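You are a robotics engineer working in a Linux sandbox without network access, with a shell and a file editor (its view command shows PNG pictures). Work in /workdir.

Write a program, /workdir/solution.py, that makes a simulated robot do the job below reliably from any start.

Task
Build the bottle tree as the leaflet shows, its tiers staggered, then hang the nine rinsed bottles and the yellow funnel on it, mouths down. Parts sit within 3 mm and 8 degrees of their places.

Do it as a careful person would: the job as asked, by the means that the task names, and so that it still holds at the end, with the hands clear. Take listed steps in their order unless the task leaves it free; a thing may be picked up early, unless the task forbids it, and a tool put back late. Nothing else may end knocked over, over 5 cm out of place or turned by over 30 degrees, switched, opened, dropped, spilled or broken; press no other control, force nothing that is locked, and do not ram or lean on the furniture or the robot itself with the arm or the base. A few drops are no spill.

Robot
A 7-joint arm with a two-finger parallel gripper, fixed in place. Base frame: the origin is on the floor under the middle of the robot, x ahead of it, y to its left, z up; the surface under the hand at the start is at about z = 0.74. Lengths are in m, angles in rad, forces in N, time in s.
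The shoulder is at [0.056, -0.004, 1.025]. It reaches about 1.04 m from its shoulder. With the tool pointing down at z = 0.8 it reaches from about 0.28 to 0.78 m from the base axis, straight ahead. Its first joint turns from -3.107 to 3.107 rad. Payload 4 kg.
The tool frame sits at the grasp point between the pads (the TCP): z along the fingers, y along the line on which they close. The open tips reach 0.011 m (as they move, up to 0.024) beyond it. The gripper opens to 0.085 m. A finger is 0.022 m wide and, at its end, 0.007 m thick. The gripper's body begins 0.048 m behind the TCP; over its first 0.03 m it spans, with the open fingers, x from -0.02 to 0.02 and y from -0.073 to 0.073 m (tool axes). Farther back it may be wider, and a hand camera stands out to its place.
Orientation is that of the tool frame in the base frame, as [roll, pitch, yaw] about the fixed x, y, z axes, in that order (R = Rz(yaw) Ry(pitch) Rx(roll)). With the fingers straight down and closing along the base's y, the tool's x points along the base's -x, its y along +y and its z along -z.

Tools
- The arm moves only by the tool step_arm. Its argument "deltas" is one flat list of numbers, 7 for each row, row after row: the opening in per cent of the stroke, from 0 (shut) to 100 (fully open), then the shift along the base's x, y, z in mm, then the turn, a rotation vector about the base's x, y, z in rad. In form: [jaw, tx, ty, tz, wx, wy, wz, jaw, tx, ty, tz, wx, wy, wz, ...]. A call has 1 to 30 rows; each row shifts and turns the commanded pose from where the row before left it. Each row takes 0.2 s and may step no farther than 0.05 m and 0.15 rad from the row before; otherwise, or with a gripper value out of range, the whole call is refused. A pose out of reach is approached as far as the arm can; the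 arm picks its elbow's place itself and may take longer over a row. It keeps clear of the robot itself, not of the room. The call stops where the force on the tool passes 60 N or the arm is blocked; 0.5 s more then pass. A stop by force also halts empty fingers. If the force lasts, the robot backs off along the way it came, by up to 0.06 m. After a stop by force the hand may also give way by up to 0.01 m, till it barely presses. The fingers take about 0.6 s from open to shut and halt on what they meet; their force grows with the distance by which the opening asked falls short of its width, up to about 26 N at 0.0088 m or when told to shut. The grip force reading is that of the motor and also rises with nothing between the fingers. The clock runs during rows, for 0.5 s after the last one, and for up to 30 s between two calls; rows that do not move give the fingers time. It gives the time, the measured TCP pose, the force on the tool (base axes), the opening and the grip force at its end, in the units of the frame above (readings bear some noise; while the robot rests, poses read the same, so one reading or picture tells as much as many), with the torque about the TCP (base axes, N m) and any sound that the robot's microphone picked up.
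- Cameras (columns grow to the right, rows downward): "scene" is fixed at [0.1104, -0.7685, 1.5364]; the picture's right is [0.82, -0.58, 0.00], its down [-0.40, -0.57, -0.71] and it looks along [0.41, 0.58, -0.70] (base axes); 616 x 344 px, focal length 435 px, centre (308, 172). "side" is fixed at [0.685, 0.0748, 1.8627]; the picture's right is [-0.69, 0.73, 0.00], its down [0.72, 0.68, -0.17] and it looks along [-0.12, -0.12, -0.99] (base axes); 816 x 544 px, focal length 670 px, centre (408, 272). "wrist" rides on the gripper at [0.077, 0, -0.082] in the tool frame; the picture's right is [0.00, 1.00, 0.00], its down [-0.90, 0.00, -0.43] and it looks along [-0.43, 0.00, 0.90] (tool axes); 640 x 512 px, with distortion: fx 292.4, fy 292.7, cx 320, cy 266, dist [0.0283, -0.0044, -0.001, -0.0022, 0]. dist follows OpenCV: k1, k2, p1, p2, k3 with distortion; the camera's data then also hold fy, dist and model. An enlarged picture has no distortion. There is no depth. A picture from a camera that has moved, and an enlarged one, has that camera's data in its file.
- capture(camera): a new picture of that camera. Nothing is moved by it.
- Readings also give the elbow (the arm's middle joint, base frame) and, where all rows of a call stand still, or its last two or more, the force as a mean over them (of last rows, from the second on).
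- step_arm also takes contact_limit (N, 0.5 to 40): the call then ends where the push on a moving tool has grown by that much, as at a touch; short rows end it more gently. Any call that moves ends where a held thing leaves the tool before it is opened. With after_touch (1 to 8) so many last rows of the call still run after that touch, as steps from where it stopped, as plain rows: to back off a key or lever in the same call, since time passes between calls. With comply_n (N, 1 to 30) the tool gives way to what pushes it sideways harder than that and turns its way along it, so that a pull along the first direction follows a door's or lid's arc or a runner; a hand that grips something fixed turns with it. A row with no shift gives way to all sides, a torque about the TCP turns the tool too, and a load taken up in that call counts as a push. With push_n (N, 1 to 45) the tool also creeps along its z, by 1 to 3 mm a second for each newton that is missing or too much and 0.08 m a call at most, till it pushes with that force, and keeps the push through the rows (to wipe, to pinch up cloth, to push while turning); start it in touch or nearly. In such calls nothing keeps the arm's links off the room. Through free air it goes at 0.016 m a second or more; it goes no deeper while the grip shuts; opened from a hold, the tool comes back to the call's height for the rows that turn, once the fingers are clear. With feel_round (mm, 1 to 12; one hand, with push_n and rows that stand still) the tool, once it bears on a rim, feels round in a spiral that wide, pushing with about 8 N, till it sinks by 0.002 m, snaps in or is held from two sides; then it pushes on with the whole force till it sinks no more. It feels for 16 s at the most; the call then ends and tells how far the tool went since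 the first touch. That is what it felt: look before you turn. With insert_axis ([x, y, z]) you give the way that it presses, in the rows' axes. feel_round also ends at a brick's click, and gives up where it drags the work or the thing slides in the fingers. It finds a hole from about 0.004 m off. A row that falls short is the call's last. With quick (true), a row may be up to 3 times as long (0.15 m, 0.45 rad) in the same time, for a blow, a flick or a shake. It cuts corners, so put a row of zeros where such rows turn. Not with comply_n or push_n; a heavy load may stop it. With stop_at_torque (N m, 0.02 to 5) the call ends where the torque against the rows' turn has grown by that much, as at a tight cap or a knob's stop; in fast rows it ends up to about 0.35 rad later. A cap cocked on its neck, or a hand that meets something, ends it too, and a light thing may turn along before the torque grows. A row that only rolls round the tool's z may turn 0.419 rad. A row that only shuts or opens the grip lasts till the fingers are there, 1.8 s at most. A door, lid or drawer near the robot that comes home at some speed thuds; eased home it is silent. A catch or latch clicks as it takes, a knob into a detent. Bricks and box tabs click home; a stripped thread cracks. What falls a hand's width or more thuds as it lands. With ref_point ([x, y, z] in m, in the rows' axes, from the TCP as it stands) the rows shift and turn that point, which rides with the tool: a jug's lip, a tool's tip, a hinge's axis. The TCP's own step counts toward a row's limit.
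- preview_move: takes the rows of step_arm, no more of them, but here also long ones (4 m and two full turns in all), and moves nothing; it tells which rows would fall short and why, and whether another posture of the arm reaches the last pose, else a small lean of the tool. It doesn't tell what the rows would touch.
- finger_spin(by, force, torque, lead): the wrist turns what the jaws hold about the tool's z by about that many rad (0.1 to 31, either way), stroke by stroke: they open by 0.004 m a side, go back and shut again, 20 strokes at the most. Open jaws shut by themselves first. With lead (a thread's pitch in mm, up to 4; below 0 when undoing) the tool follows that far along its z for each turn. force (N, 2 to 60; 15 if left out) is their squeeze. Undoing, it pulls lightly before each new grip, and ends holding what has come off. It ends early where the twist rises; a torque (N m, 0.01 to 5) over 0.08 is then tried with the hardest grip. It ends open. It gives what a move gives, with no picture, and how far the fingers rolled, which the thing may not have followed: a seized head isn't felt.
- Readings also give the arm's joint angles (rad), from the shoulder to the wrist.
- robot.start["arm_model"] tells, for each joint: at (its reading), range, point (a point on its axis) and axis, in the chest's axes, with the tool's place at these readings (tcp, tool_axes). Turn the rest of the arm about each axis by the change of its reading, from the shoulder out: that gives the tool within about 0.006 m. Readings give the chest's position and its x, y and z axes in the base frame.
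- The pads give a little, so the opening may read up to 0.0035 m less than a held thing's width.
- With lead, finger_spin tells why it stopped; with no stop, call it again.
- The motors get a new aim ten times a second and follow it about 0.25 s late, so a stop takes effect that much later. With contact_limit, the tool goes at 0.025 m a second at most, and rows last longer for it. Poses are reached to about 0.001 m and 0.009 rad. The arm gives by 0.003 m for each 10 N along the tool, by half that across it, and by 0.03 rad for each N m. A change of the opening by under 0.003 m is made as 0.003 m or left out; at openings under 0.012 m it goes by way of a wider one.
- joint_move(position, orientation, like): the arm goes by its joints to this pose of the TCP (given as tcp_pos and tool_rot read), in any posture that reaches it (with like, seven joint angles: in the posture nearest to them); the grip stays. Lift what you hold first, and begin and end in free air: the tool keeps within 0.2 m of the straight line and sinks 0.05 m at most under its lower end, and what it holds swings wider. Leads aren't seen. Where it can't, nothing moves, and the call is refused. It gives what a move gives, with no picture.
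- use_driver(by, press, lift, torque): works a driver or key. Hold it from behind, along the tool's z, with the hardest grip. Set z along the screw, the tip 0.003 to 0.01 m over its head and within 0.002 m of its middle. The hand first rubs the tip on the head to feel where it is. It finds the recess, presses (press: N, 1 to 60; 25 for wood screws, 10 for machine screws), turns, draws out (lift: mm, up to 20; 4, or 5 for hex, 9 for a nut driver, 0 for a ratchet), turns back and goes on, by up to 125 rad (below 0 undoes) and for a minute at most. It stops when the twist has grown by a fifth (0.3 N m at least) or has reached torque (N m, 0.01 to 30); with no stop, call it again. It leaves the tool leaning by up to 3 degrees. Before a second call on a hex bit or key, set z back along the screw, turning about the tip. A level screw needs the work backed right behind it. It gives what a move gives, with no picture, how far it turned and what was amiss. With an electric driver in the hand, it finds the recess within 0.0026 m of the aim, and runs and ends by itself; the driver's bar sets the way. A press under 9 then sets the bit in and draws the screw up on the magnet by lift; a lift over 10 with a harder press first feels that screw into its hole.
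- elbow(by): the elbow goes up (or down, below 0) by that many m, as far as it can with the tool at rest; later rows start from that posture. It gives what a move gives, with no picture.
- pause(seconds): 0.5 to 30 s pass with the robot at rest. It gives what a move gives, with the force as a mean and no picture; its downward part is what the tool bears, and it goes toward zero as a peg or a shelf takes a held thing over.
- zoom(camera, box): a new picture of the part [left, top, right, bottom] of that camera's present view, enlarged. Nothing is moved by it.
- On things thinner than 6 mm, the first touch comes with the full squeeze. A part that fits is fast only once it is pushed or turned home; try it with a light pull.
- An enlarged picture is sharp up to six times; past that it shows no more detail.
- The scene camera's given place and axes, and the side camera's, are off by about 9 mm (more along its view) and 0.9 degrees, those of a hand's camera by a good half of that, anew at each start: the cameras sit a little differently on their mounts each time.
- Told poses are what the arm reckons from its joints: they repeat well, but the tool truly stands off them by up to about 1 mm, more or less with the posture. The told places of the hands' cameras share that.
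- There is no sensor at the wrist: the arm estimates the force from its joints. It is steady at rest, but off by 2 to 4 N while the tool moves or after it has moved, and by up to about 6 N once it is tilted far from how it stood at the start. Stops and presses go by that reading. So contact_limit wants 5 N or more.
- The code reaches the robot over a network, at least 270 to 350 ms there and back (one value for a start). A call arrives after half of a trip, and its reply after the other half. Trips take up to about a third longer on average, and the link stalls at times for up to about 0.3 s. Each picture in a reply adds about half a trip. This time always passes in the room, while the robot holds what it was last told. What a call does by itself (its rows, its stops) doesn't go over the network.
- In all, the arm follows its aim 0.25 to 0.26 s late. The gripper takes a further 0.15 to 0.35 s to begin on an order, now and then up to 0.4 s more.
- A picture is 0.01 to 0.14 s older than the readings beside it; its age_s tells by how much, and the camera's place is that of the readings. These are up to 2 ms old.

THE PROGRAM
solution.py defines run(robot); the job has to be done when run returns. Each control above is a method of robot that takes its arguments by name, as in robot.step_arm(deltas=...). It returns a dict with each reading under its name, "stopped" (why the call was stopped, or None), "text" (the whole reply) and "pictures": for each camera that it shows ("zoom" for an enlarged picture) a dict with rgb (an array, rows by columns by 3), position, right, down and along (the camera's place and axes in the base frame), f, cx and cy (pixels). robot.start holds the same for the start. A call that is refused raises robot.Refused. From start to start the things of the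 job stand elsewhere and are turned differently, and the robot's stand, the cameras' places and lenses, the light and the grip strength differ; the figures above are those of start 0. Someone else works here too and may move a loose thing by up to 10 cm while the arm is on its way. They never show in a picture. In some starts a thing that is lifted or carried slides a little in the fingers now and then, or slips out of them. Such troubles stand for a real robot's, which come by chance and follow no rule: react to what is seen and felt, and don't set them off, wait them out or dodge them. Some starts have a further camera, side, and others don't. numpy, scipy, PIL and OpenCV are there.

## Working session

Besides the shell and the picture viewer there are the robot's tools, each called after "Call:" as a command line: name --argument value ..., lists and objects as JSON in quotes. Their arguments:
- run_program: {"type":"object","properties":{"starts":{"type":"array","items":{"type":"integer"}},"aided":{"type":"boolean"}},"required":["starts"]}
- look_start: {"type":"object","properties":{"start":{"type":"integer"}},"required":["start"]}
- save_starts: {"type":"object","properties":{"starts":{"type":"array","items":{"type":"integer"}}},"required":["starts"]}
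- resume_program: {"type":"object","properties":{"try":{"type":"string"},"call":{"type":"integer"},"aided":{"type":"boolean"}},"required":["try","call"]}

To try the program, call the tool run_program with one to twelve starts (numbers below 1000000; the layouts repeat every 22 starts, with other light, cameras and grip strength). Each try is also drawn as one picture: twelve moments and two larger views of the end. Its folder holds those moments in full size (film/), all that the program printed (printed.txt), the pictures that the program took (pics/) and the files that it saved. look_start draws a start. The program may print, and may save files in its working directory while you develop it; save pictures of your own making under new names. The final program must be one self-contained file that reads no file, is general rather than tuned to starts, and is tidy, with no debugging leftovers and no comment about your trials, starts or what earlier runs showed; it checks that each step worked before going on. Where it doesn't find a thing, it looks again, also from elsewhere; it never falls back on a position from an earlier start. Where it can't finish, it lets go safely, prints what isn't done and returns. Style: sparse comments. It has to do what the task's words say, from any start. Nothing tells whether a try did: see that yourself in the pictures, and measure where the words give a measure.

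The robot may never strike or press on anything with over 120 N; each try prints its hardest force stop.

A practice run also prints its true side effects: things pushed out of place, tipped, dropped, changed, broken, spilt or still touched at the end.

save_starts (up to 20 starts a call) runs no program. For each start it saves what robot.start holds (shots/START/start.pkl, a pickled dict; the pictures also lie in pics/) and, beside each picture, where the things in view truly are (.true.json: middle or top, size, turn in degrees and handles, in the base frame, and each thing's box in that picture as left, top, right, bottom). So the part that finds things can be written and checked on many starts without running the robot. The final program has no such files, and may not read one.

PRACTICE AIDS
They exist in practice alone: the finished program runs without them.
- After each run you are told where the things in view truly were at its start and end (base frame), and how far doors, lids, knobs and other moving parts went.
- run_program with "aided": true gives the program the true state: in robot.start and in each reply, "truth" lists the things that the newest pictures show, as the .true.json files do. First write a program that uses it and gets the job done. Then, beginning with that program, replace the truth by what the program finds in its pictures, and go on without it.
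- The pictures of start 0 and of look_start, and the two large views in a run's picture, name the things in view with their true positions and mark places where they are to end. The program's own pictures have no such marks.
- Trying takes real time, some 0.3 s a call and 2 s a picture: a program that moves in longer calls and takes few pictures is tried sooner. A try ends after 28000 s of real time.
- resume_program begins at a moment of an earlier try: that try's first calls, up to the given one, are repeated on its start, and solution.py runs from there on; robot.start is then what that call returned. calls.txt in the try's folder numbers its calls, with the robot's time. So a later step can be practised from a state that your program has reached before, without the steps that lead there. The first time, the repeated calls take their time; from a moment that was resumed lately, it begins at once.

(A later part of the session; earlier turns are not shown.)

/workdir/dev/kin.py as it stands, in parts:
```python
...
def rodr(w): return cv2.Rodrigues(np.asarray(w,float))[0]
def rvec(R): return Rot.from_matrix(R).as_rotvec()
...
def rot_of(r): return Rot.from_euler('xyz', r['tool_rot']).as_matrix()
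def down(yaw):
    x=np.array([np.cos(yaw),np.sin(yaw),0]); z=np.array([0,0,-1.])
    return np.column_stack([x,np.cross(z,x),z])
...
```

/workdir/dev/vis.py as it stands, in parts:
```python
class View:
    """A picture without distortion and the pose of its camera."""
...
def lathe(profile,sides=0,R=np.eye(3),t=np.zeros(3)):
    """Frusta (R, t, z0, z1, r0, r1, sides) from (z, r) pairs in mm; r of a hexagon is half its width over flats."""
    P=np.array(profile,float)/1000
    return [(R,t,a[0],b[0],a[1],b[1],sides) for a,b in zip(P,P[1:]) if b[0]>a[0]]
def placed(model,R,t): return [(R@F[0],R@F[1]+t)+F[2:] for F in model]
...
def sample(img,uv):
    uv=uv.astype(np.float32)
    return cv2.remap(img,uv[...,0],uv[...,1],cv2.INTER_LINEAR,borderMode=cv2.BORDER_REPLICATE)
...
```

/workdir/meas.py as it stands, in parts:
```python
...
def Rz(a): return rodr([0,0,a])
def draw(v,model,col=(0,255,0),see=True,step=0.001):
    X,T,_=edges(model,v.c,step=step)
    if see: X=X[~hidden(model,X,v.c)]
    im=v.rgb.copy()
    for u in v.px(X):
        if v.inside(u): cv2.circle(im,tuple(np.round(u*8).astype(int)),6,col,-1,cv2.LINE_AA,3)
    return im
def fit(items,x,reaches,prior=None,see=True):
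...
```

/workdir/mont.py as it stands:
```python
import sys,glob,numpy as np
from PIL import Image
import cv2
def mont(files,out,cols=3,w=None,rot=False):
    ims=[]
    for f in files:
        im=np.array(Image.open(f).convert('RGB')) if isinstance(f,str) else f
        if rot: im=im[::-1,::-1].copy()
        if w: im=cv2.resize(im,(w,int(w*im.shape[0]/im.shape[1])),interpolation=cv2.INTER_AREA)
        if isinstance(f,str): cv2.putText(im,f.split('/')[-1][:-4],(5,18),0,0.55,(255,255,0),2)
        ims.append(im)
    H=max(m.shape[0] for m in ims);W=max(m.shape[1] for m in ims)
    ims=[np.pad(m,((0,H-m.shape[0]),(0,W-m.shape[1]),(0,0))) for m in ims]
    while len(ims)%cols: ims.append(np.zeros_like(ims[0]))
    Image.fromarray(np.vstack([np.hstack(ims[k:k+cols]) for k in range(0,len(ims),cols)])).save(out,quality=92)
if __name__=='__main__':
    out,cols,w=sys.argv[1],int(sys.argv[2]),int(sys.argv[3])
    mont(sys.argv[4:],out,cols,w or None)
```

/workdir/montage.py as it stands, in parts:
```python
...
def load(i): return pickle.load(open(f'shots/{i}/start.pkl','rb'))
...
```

View /workdir/pics/a.jpg

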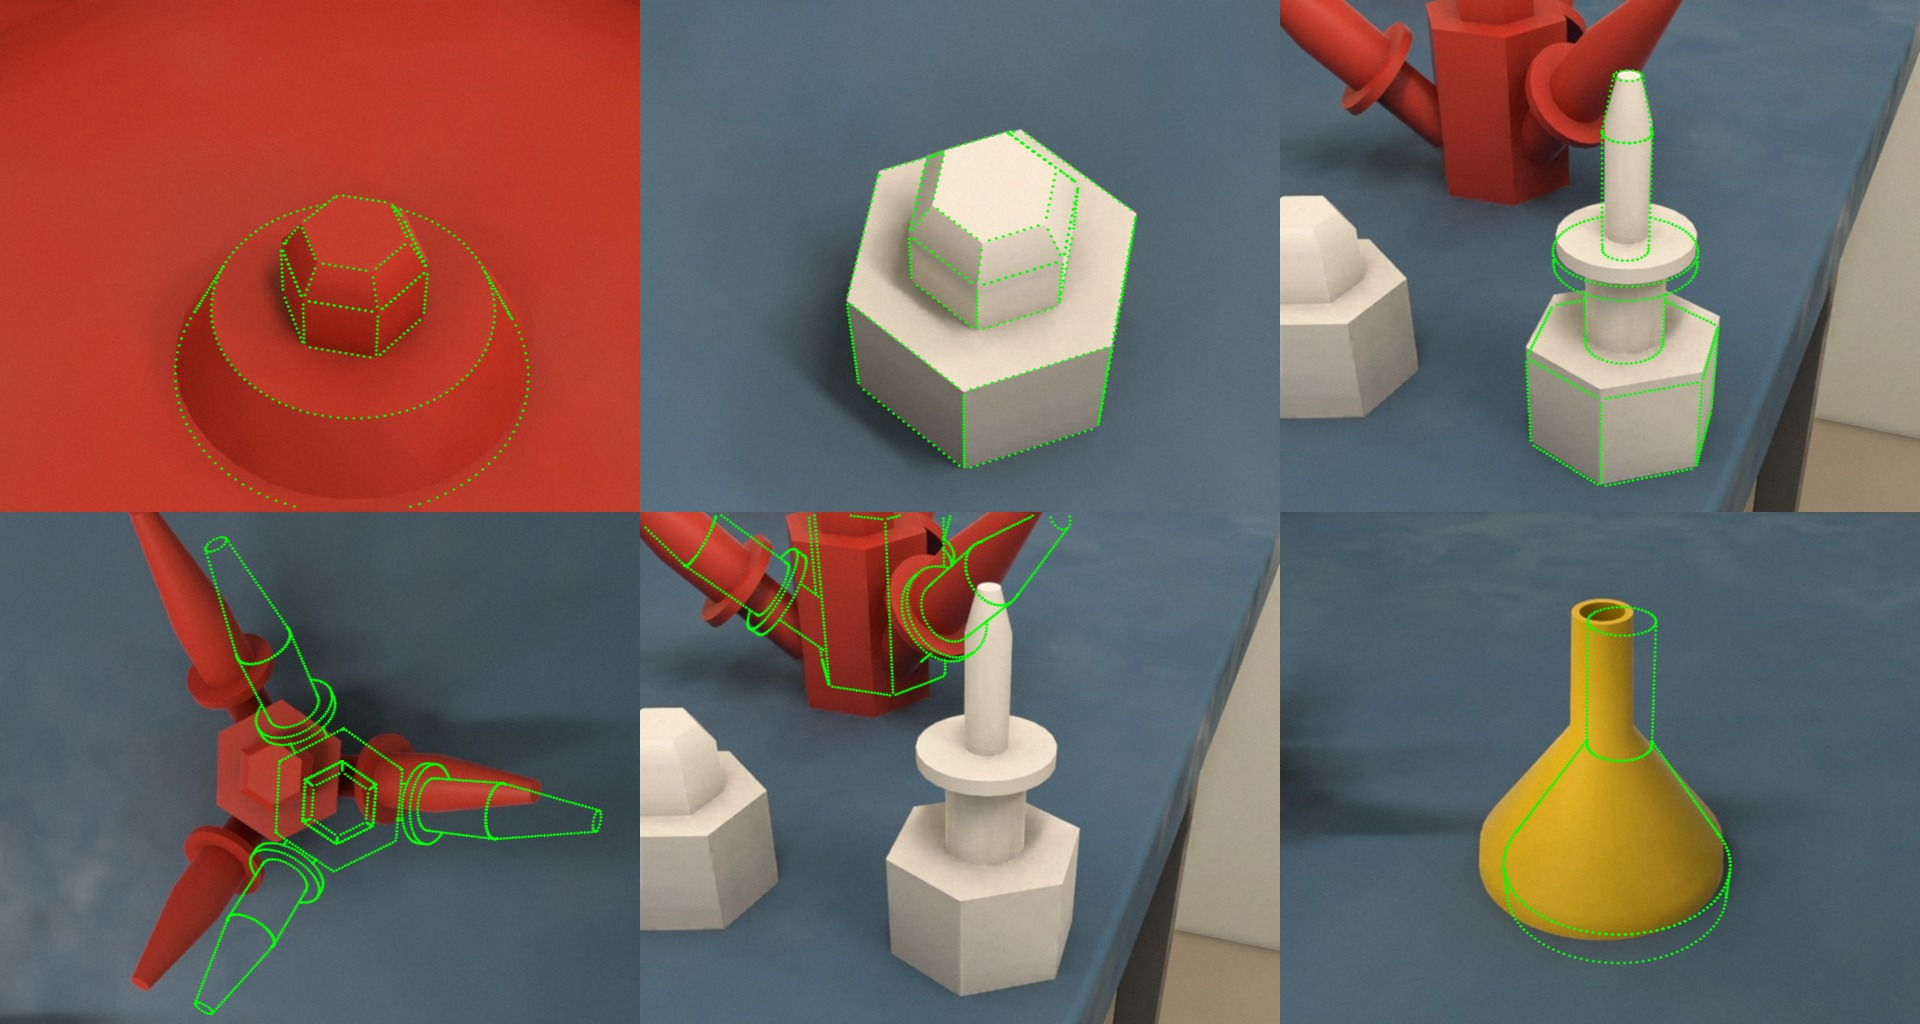

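```bash
cd /workdir; cat > m2.py <<'E'
exec(open('meas.py').read())
np.set_printoptions(precision=3,suppress=True,linewidth=150)
D=pickle.load(open('runs/005_start0/views.pkl','rb'))
m=np.load('m0.npy')
V=[View(d[3],m) for d in D]
def spike(p):
    return placed(lathe([(0,18),(p[3],18)],6)+lathe([(p[3],p[4]),(p[5],p[4]),(p[5],p[6]),(p[7],p[6]),(p[7],p[8]),(p[9],p[8]),(p[11],p[10])]),Rz(p[2]),np.array([p[0]/1e3,p[1]/1e3,0.74]))
def tier(p):
    M=lathe([(0,18),(p[3],18)],6)+lathe([(p[3],10),(p[3]+11,10),(p[3]+16,7.2)],6)
    for k in range(3):
        R=Rz(k*2*np.pi/3)@rodr([0,np.radians(p[4]),0])
        M+=lathe([(15,p[6]),(p[7],p[6]),(p[7],p[8]),(p[9],p[8]),(p[9],p[10]),(p[11],p[10]),(p[13],p[12])],0,R,np.array([0,0,p[5]/1e3]))
    return placed(M,Rz(p[2]),np.array([p[0]/1e3,p[1]/1e3,0.74]))
def funnel(p):
    return placed(lathe([(0,p[2]),(p[3],p[4]),(p[5],p[6]),(p[7],p[8])]),np.eye(3),np.array([p[0]/1e3,p[1]/1e3,0.74]))
y=[337,-220,np.radians(126),24,8,43,14,46,4.5,66,2.5,76]
y=fit([(V[i],lambda p:(spike(p),m)) for i in (5,6)],y,[10,8,6,4,4],np.full(12,3.)); print(y)
ims=[draw(V[6],spike(y))]
t=np.array([523.2,-501,np.radians(-94),52,50,5,6.5,40,14,43,9.5,62,3,95, 410.7,-325,np.radians(-89)])
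it=[(V[7],lambda p:(tier(p),m)),(V[6],lambda p:(tier(np.r_[p[14:],p[3:14]]),m)),(V[3],lambda p:(tier(np.r_[p[14:],p[3:14]]),m))][:2]
t=fit(it,t,[14,10,10,8,6,4,4],np.full(17,3.)); print(t)
ims+=[draw(v,fn(t)[0]) for v,fn in it]
f=[695,-541,34,8,33,47,7.5,77,7.5]
it=[(V[i],lambda p:(funnel(p),m)) for i in (8,9)]
f=fit(it,f,[30,20,14,10,10,8,6,4,4],np.full(9,3.)); print(f)
ims+=[draw(v,fn(f)[0]) for v,fn in it]
ims+=[V[10].rgb]
mont(ims,'pics/a.jpg',3,None)
E
python3 m2.py
```

```text
med res 0.22808923420941077
[ 336.787 -219.833    2.184   24.558    8.053   43.292   13.416   46.399    4.256   65.669    2.113   76.214]
med res 0.6032473160769272
[ 523.215 -502.219   -1.639   49.988   46.682    2.709    7.534   37.793   13.611   44.242    8.571   61.584    3.117   96.523  410.505 -327.641
   -1.562]
med res 0.6037885319499424
[ 703.428 -530.873   35.692    0.447   35.914   44.651    8.013   76.352    6.995]
```

View /workdir/pics/a.jpg

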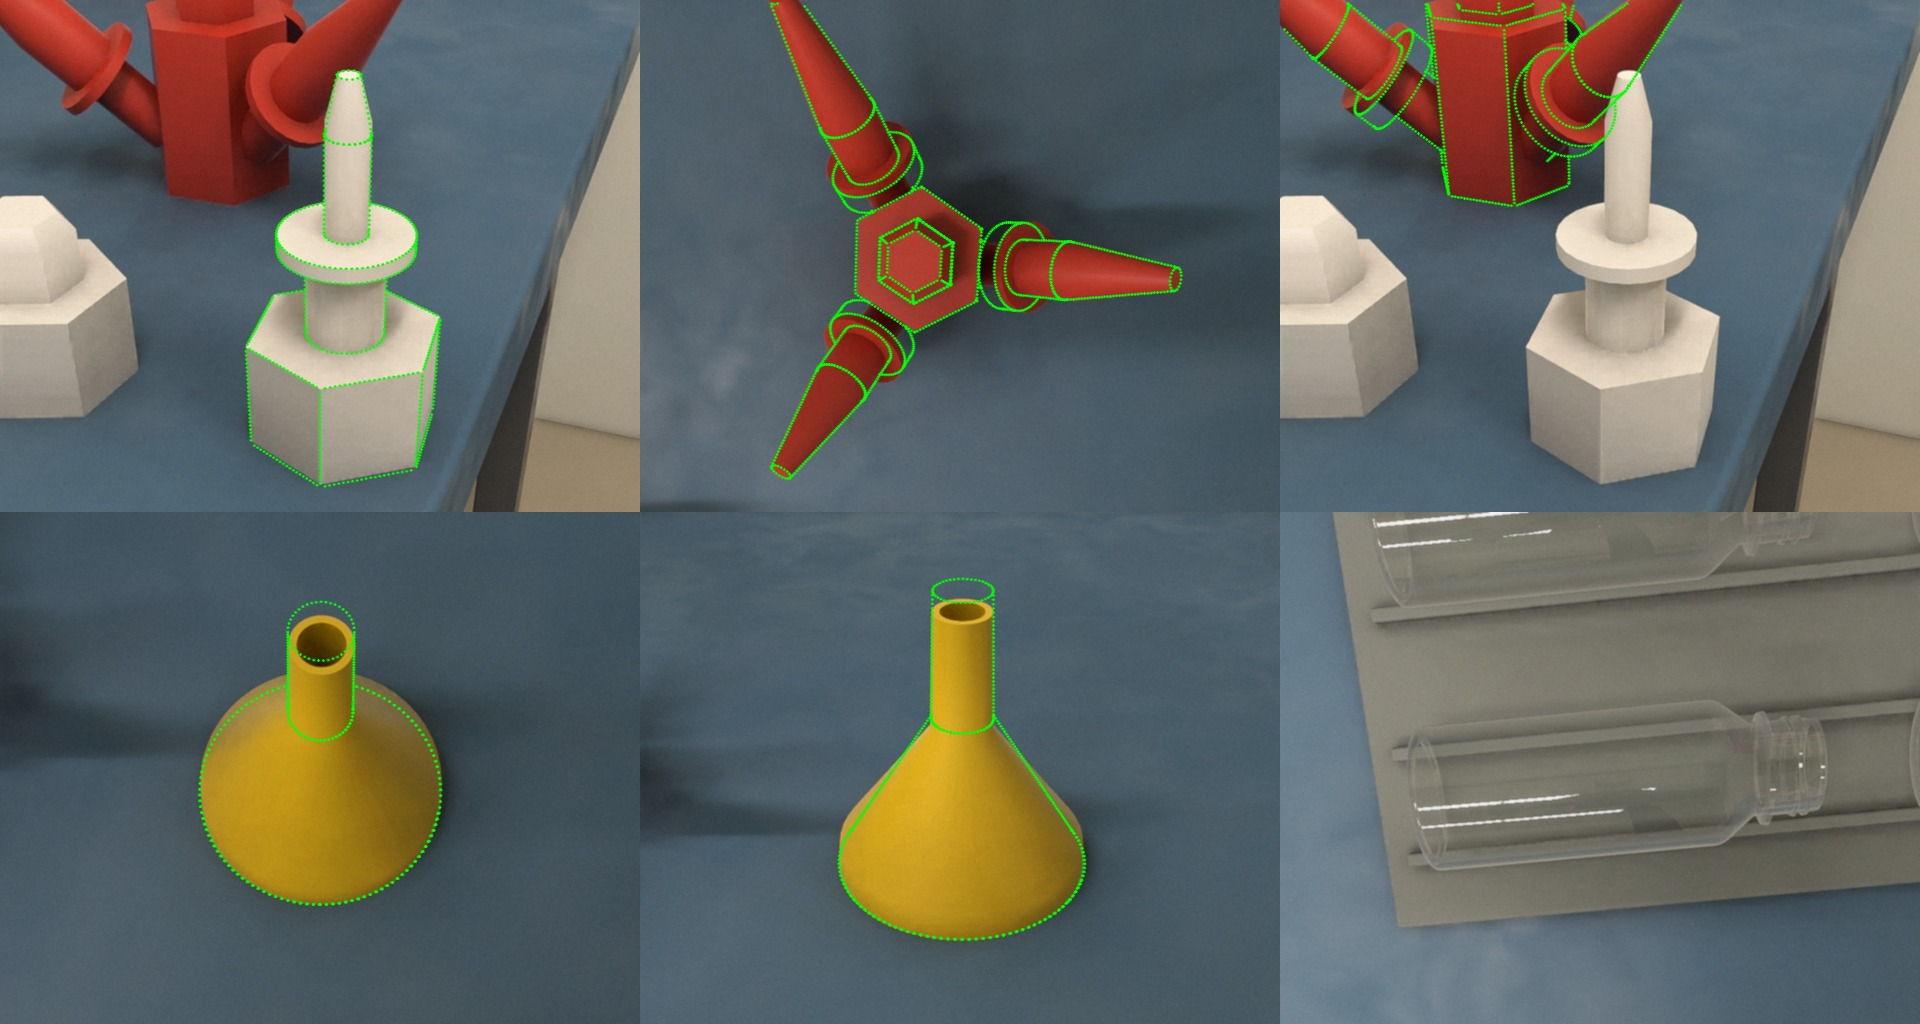

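```bash
cd /workdir; cat > dev/e3.py <<'E'
import pickle,time
CAMP=np.array([0.077,0,-0.082])
class Arm:
    def __init__(s,robot):
        s.r=robot; s.take(robot.start); s.jaw=100
    def take(s,r): s.last=r; s.p=np.array(r['tcp_pos']); s.R=rot_of(r); s.q=np.array(r['joint angles'])
    def go(s,p,R=None,step=0.045,**kw):
        R=s.R if R is None else R
        d=np.array(p)-s.p; w=rvec(R@s.R.T)
        n=max(1,int(np.ceil(max(np.linalg.norm(d)/step,np.linalg.norm(w)/0.14))))
        s.take(s.r.step_arm(deltas=[float(v) for v in [s.jaw,*(d*1000/n),*(w/n)]*n],**kw))
        print(s.last['time_s'],n,s.last['stopped'],'err',np.round((s.p-p)*1000,1),np.round(rvec(s.R@R.T),4),s.q,s.last['ft_force'])
    def zoom(s,cam,t,size):
        a=s.r.start['pictures'][cam]
        if cam=='wrist':
            c=s.p+s.R@CAMP; al=s.R@[-0.4306,0,0.9026]; ri=s.R[:,1]; a=dict(a,position=c,along=al,right=ri,down=np.cross(al,ri))
        v=np.array(t)-a['position']; z=v@a['along']; u=a['cx']+a['f']*(v@a['right'])/z; w=a['cy']+a['f']*(v@a['down'])/z
        h=size*a['f']/z; k=a['rgb'].shape[1]/a['rgb'].shape[0]
        return s.r.zoom(camera=cam,box=[int(max(0,u-h*k)),int(max(0,w-h)),int(min(a['rgb'].shape[1],u+h*k)),int(min(a['rgb'].shape[0],w+h))])['pictures']['zoom']
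def look(target,dist,az,el,flip=False):
    d=-np.array([np.cos(az)*np.cos(el),np.sin(az)*np.cos(el),np.sin(el)])
    y=np.array([-np.sin(az),np.cos(az),0]); R=np.column_stack([np.cross(y,d),y,d])
    if (R[2,0]<0)!=flip: R=R@rodr([0,0,np.pi])
    R=R@rodr([0,0.25,0])
    return np.array(target)-d*dist-R@CAMP,R
def run(robot):
    a=Arm(robot); out=[]
    def keep(n,pic): out.append((n,a.p,a.R,a.last['width'],pic))
    P=np.array([0.5,-0.3,0.95]); R=down(-np.pi/2-0.6)
    for k in range(3): a.go(P,R)
    for k in range(3): a.go(P+[0.0005*(k+1),0,0],R)
    for yaw in (-np.pi/2-0.6,-0.6,np.pi/2-0.6):
        R=down(yaw)
        a.go(P,R); keep('hand',a.zoom('scene',P+[0,0,0.1],0.15))
    # hand level, seen from above
    R=np.array([[1,0,0],[0,0,1],[0,-1,0.]]).T; R=np.column_stack([[1,0,0],[0,0,1],[0,-1,0]]).astype(float)
    P=np.array([0.62,-0.25,1.05])
    a.go(P,down(0)); a.go(P,R); keep('hand',a.zoom('side',P+[0,0.13,0],0.2))
    R=np.column_stack([[0,0,1],[-1,0,0],[0,-1,0]]).astype(float)
    a.go(P,R); keep('hand',a.zoom('side',P+[0,0.13,0],0.2))
    a.jaw=45; a.go(P,R);a.go(P,R); keep('hand',a.zoom('side',P+[0,0.05,0],0.1)); keep('fingers',robot.zoom(camera='wrist',box=[0,0,640,512])['pictures']['zoom'])
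    a.jaw=100
    t=[0.72,-0.378,0.776]; t=np.array([0.7287,-0.3937,0.776])
    for az,el in ((1.9,0.45),(2.6,0.45),(2.6,1.0)):
        a.go(*look(t,0.27,az,el)); keep('tier',a.zoom('wrist',t,0.075))
    t=np.array([0.7034,-0.531,0.776])
    a.go(*look(t,0.3,2.6,1.0));a.go(*look(t,0.27,2.9,0.4)); keep('funnel',a.zoom('wrist',t,0.055))
    a.go([0.5,-0.2,1.1],a.R)
    t=np.array([0.658,0.145,0.763])
    for az,el,d in ((3.14,0.9,0.25),(2.2,1.0,0.2),(1.66,1.3,0.2)):
        a.go(*look(t,d,az,el)); keep('bottle',a.zoom('wrist',t,0.065))
    keep('bottle',robot.zoom(camera='wrist',box=[0,0,640,512])['pictures']['zoom'])
    pickle.dump(out,open('views.pkl','wb'))
E
cat dev/kin.py dev/e3.py > solution.py
```

```text
(no output)
```

Call:
run_program --starts '[0]'

```text
start 0: the program ran to its end; ended at 60 s after 38 calls; force stops 0; side effects: none; picture: runs/006_start0/film.png
truly, at the start (base frame, m): drip dish middle [0.63, -0.112, 0.757], turned 18.0 degrees; white spacer middle [0.408, -0.217, 0.76], turned 111.0 degrees; peg tier middle [0.411, -0.343, 0.776], turned -89.0 degrees; rinsed bottle middle [0.452, 0.126, 0.763], turned -175.0 degrees; rinsed bottle middle [0.439, 0.265, 0.763], turned -175.0 degrees; rinsed bottle middle [0.521, 0.132, 0.763], turned -175.0 degrees; peg tier middle [0.522, -0.519, 0.776], turned -94.0 degrees; rinsed bottle middle [0.507, 0.272, 0.763], turned -175.0 degrees; rinsed bottle middle [0.589, 0.139, 0.763], turned -175.0 degrees; rinsed bottle middle [0.576, 0.278, 0.763], turned -175.0 degrees; peg tier middle [0.72, -0.378, 0.776], turned 119.0 degrees; rinsed bottle middle [0.658, 0.145, 0.763], turned -175.0 degrees; rinsed bottle middle [0.645, 0.285, 0.763], turned -175.0 degrees;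 rinsed bottle middle [0.727, 0.152, 0.763], turned -175.0 degrees; white spacer middle [0.41, -0.103, 0.76], turned 65.0 degrees; top spike middle [0.337, -0.22, 0.778], turned 126.0 degrees
truly, at the end (base frame, m): drip dish middle [0.63, -0.112, 0.757], turned 18.0 degrees; white spacer middle [0.408, -0.217, 0.76], turned 111.0 degrees; peg tier middle [0.411, -0.341, 0.776], turned -89.0 degrees; rinsed bottle middle [0.452, 0.126, 0.763], turned -175.0 degrees; rinsed bottle middle [0.439, 0.265, 0.763], turned -175.0 degrees; rinsed bottle middle [0.521, 0.132, 0.763], turned -175.0 degrees; peg tier middle [0.509, -0.525, 0.763], turned -88.0 degrees; rinsed bottle middle [0.507, 0.272, 0.763], turned -175.0 degrees; rinsed bottle middle [0.589, 0.139, 0.763], turned -175.0 degrees; rinsed bottle middle [0.576, 0.278, 0.763], turned -175.0 degrees; peg tier middle [0.72, -0.378, 0.776], turned 119.0 degrees; rinsed bottle middle [0.658, 0.145, 0.763], turned -175.0 degrees; rinsed bottle middle [0.645, 0.285, 0.763], turned -175.0 degrees; rinsed bottle middle [0.727, 0.152, 0.763], turned -175.0 degrees; white spacer middle [0.41, -0.103, 0.76], turned 65.0 degrees; top spike middle [0.337, -0.22, 0.778], turned 126.0 degrees
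-0.0089 -0.3752] [-0.993  1.258 -2.053  1.513  1.26   2.044  3.065] [0.2, 0.6, 0.1]
7.5 4 None err [-19.3 130.8  47.9] [-0.0061 -0.0089 -0.3752] [-0.995  1.26  -2.051  1.517  1.262  2.042  3.065] [-0.2, 0.8, -0.1]
8.5 4 None err [-18.4 130.1  47. ] [-0.0061 -0.0089 -0.3752] [-0.997  1.262 -2.051  1.518  1.262  2.042  3.065] [-0.4, 0.2, 0.0]
10.0 14 None err [-19.3 130.3  46.2] [ 0.0083 -0.023  -1.939 ] [-0.998  1.265 -2.059  1.534  1.269  2.042  3.063] [-0.4, 1.1, 0.3]
15.2 20 None err [0.8 0.4 1. ] [-0.0043 -0.0026 -0.0058] [-1.161  0.958 -1.311  1.306  0.918  1.517  0.922] [1.0, 1.6, -1.4]
17.9 7 None err [-0.2 -0.2 -1.1] [-0.0036 -0.002   0.001 ] [-0.674  0.935 -1.035  0.628  0.796  1.808  0.127] [1.2, 0.9, -0.6]
21.2 12 None err [0.2 0.7 0.7] [0.0012 0.     0.003 ] [-0.049  0.965 -0.283  1.407  1.655  1.812 -0.785] [-1.1, 1.3, -2.3]
24.9 12 None err [-0.1 -0.8 -0.7] [ 0.0017 -0.0007  0.0034] [-0.024  0.958 -0.23   1.41   1.627  1.777 -2.363] [-0.8, 1.6, -1.3]
26.9 1 None err [ 0.2 -0.2 -0.3] [ 0.0029  0.0025 -0.0058] [-0.021  0.963 -0.229  1.398  1.62   1.782 -2.351] [0.1, 1.0, -1.8]
27.9 1 None err [ 0.  -0.3  0.2] [0.0029 0.0024 0.0032] [-0.021  0.956 -0.23   1.41   1.625  1.777 -2.356] [0.0, 1.0, -1.9]
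31.1 6 None err [0.6 0.4 2.9] [ 0.0053 -0.0039  0.0006] [-0.038  1.274 -0.26   1.501  1.848  1.499 -2.714] [-2.1, 0.7, 4.6]
39.4 5 stopped in row 5: the arm was blocked (forearm on something outside); the commanded pose is now the measured one err [22.9 23.4 -0.2] [ 0.0169 -0.0164 -0.1551] [ 0.689  2.054  1.384  2.197 -0.12  -0.888 -1.946] [0.7, 1.3, -1.9]
41.9 5 None err [-0.6 -0.2  0.3] [-0.0026 -0.0022 -0.0026] [ 0.288  1.215  1.524  1.993  1.056 -1.117 -1.742] [0.5, 2.2, -0.6]
44.0 4 None err [ 0.9  0.4 -0.2] [0.0033 0.0048 0.008 ] [-0.059  1.18   1.506  1.792  1.121 -1.26  -1.669] [-0.6, 1.8, -1.5]
46.6 5 None err [-0.4  0.  -0.5] [ 0.0037 -0.0043 -0.0042] [-0.531  1.613  1.026  1.747  0.253 -1.925 -0.935] [-0.2, 1.4, 0.4]
53.6 10 None err [  4.7 -40.8 -41.7] [0.0012 0.0028 0.001 ] [-1.599  0.672 -1.056  2.527  0.302 -0.993  0.476] [0.0, -0.5, -1.7]
54.8 10 None err [ -16.4 -385.3  209.6] [-0.0562 -0.4974 -0.2395] [-1.627  0.724 -1.127  2.529  0.246 -0.983  0.564] [0.3, 0.4, -1.8]
56.9 12 None err [ -93.5 -465.8  237.3] [-0.3372 -0.5098  0.6738] [-1.672  0.834 -1.262  2.529  0.126 -0.965  0.747] [-0.5, 0.5, -2.2]
59.3 12 None err [-144.2 -461.7  209.8] [-0.7162 -0.6228  1.1455] [-1.698  1.002 -1.442  2.527 -0.08  -0.97   1.03 ] [-1.0, 1.6, -1.9]
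```

```bash
cd /workdir; python3 mont.py pics/a.jpg 4 490 runs/006_start0/pics/*zoom.png
```

```text
(no output)
```

View /workdir/pics/a.jpg

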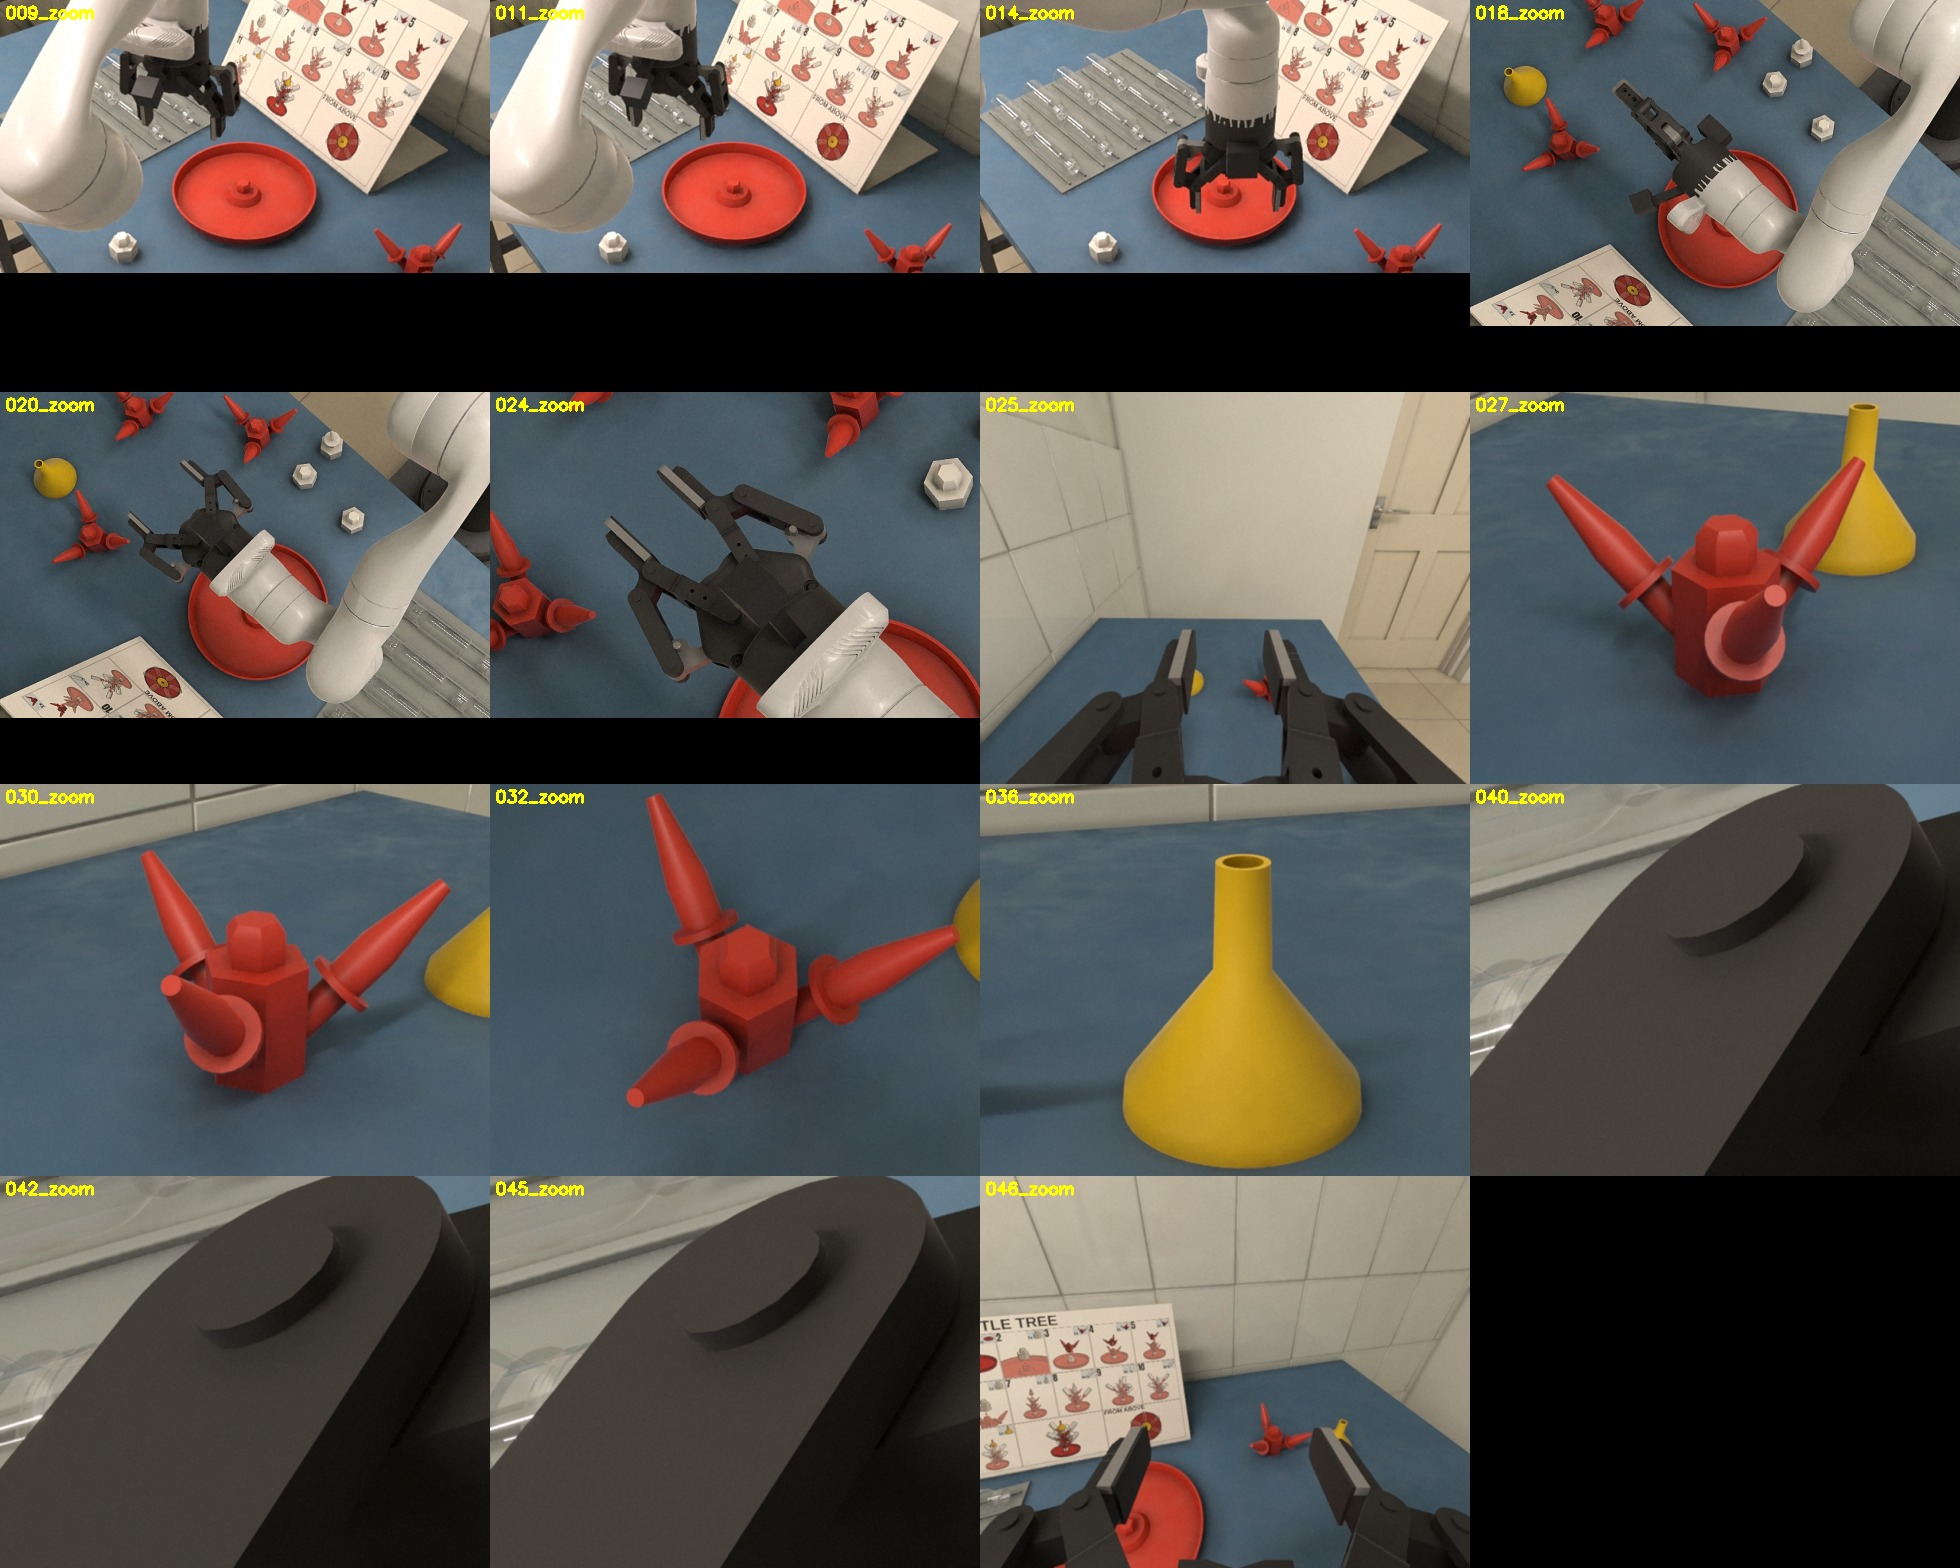

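```bash
cd /workdir; head -8 runs/006_start0/printed.txt; cat > m3.py <<'E'
exec(open('m2.py').read().split('y=[337')[0])
D2=pickle.load(open('runs/006_start0/views.pkl','rb'))
W=[View(d[4],m if d[0] not in('hand',) else None) for d in D2]
t=np.array([523.2,-502.2,np.radians(-94),50,47,3,7.5,44,14,47,9,62,3.1,96.5, 727.5,-391.5,np.radians(119)])
it=[(V[7],lambda p:(tier(p),m))]+[(W[i],lambda p:(tier(np.r_[p[14:],p[3:14]]),m)) for i in (7,8,9)]
t=fit(it,t,[14,10,10,8,6,4,4,3],np.full(17,3.)); print(t)
ims=[draw(v,fn(t)[0]) for v,fn in it[1:3]]
f=[703.4,-531,35.5,8,35.5,42,8,72,7.2]
it=[(v,lambda p:(funnel(p),m)) for v in (V[8],V[9],W[10])]
f=fit(it,f,[14,10,10,8,6,4,4],np.full(9,3.)); print(f)
ims+=[draw(v,fn(f)[0]) for v,fn in it[2:]]
mont(ims,'pics/a.jpg',3,None)
# hand, rectified into tool axes
out=[]
for i,ax in ((3,0),(4,1),(5,1)):
    _,p,R,w,_=D2[i]; v=W[i]
    a,z=np.meshgrid(np.arange(-0.13,0.13,0.0004),np.arange(-0.36,0.04,0.0004))
    X=p+a[...,None]*R[:,ax]+z[...,None]*R[:,2]
    im=sample(v.rgb,v.px(X)); im=(np.sqrt(im/255.)*255).astype(np.uint8)
    for k in range(-12,13,2): cv2.line(im,(int((k/100+.13)/.0004),0),(int((k/100+.13)/.0004),1000),(0,255,0) if k else (255,0,255),1)
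    for k in range(-36,5,2):
        y=int((k/100+.36)/.0004); cv2.line(im,(0,y),(650,y),(0,255,0) if k else (255,0,255),1); cv2.putText(im,str(k),(0,y),0,.5,(255,255,0),1)
    out.append(im)
mont(out,'pics/b.jpg',3)
E
python3 m3.py
```

```text
2.3 9 None err [-17.1 133.4  51.9] [-0.0011 -0.0011 -0.3842] [-0.984  1.255 -2.053  1.499  1.253  2.051  3.058] [0.5, 0.5, 0.1]
3.4 4 None err [-17.4 132.8  51.3] [-0.0011 -0.0011 -0.3842] [-0.986  1.255 -2.051  1.501  1.253  2.049  3.058] [0.4, 0.8, 0.0]
4.4 4 None err [-17.4 132.9  51.3] [-0.0011 -0.0011 -0.3842] [-0.986  1.255 -2.051  1.501  1.253  2.049  3.058] [0.4, 0.7, 0.0]
5.4 4 None err [-17.8 131.4  50.2] [-0.0054 -0.0097 -0.3772] [-0.991  1.257 -2.053  1.511  1.26   2.046  3.065] [-0.1, 1.6, 0.2]
6.4 4 None err [-18.9 130.6  48.9] [-0.0061 -0.0089 -0.3752] [-0.993  1.258 -2.053  1.513  1.26   2.044  3.065] [0.2, 0.6, 0.1]
7.5 4 None err [-19.3 130.8  47.9] [-0.0061 -0.0089 -0.3752] [-0.995  1.26  -2.051  1.517  1.262  2.042  3.065] [-0.2, 0.8, -0.1]
8.5 4 None err [-18.4 130.1  47. ] [-0.0061 -0.0089 -0.3752] [-0.997  1.262 -2.051  1.518  1.262  2.042  3.065] [-0.4, 0.2, 0.0]
10.0 14 None err [-19.3 130.3  46.2] [ 0.0083 -0.023  -1.939 ] [-0.998  1.265 -2.059  1.534  1.269  2.042  3.063] [-0.4, 1.1, 0.3]
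med res 0.441751191722716
[ 523.237 -502.231   -1.638   48.022   45.209    1.776    6.642   43.824   13.651   45.694    8.479   62.934    3.114   98.376  728.379 -393.134
    2.074]
med res 0.7927390369849538
[ 702.638 -530.935   34.979    6.384   36.358   43.173    8.051   72.575    7.147]
```

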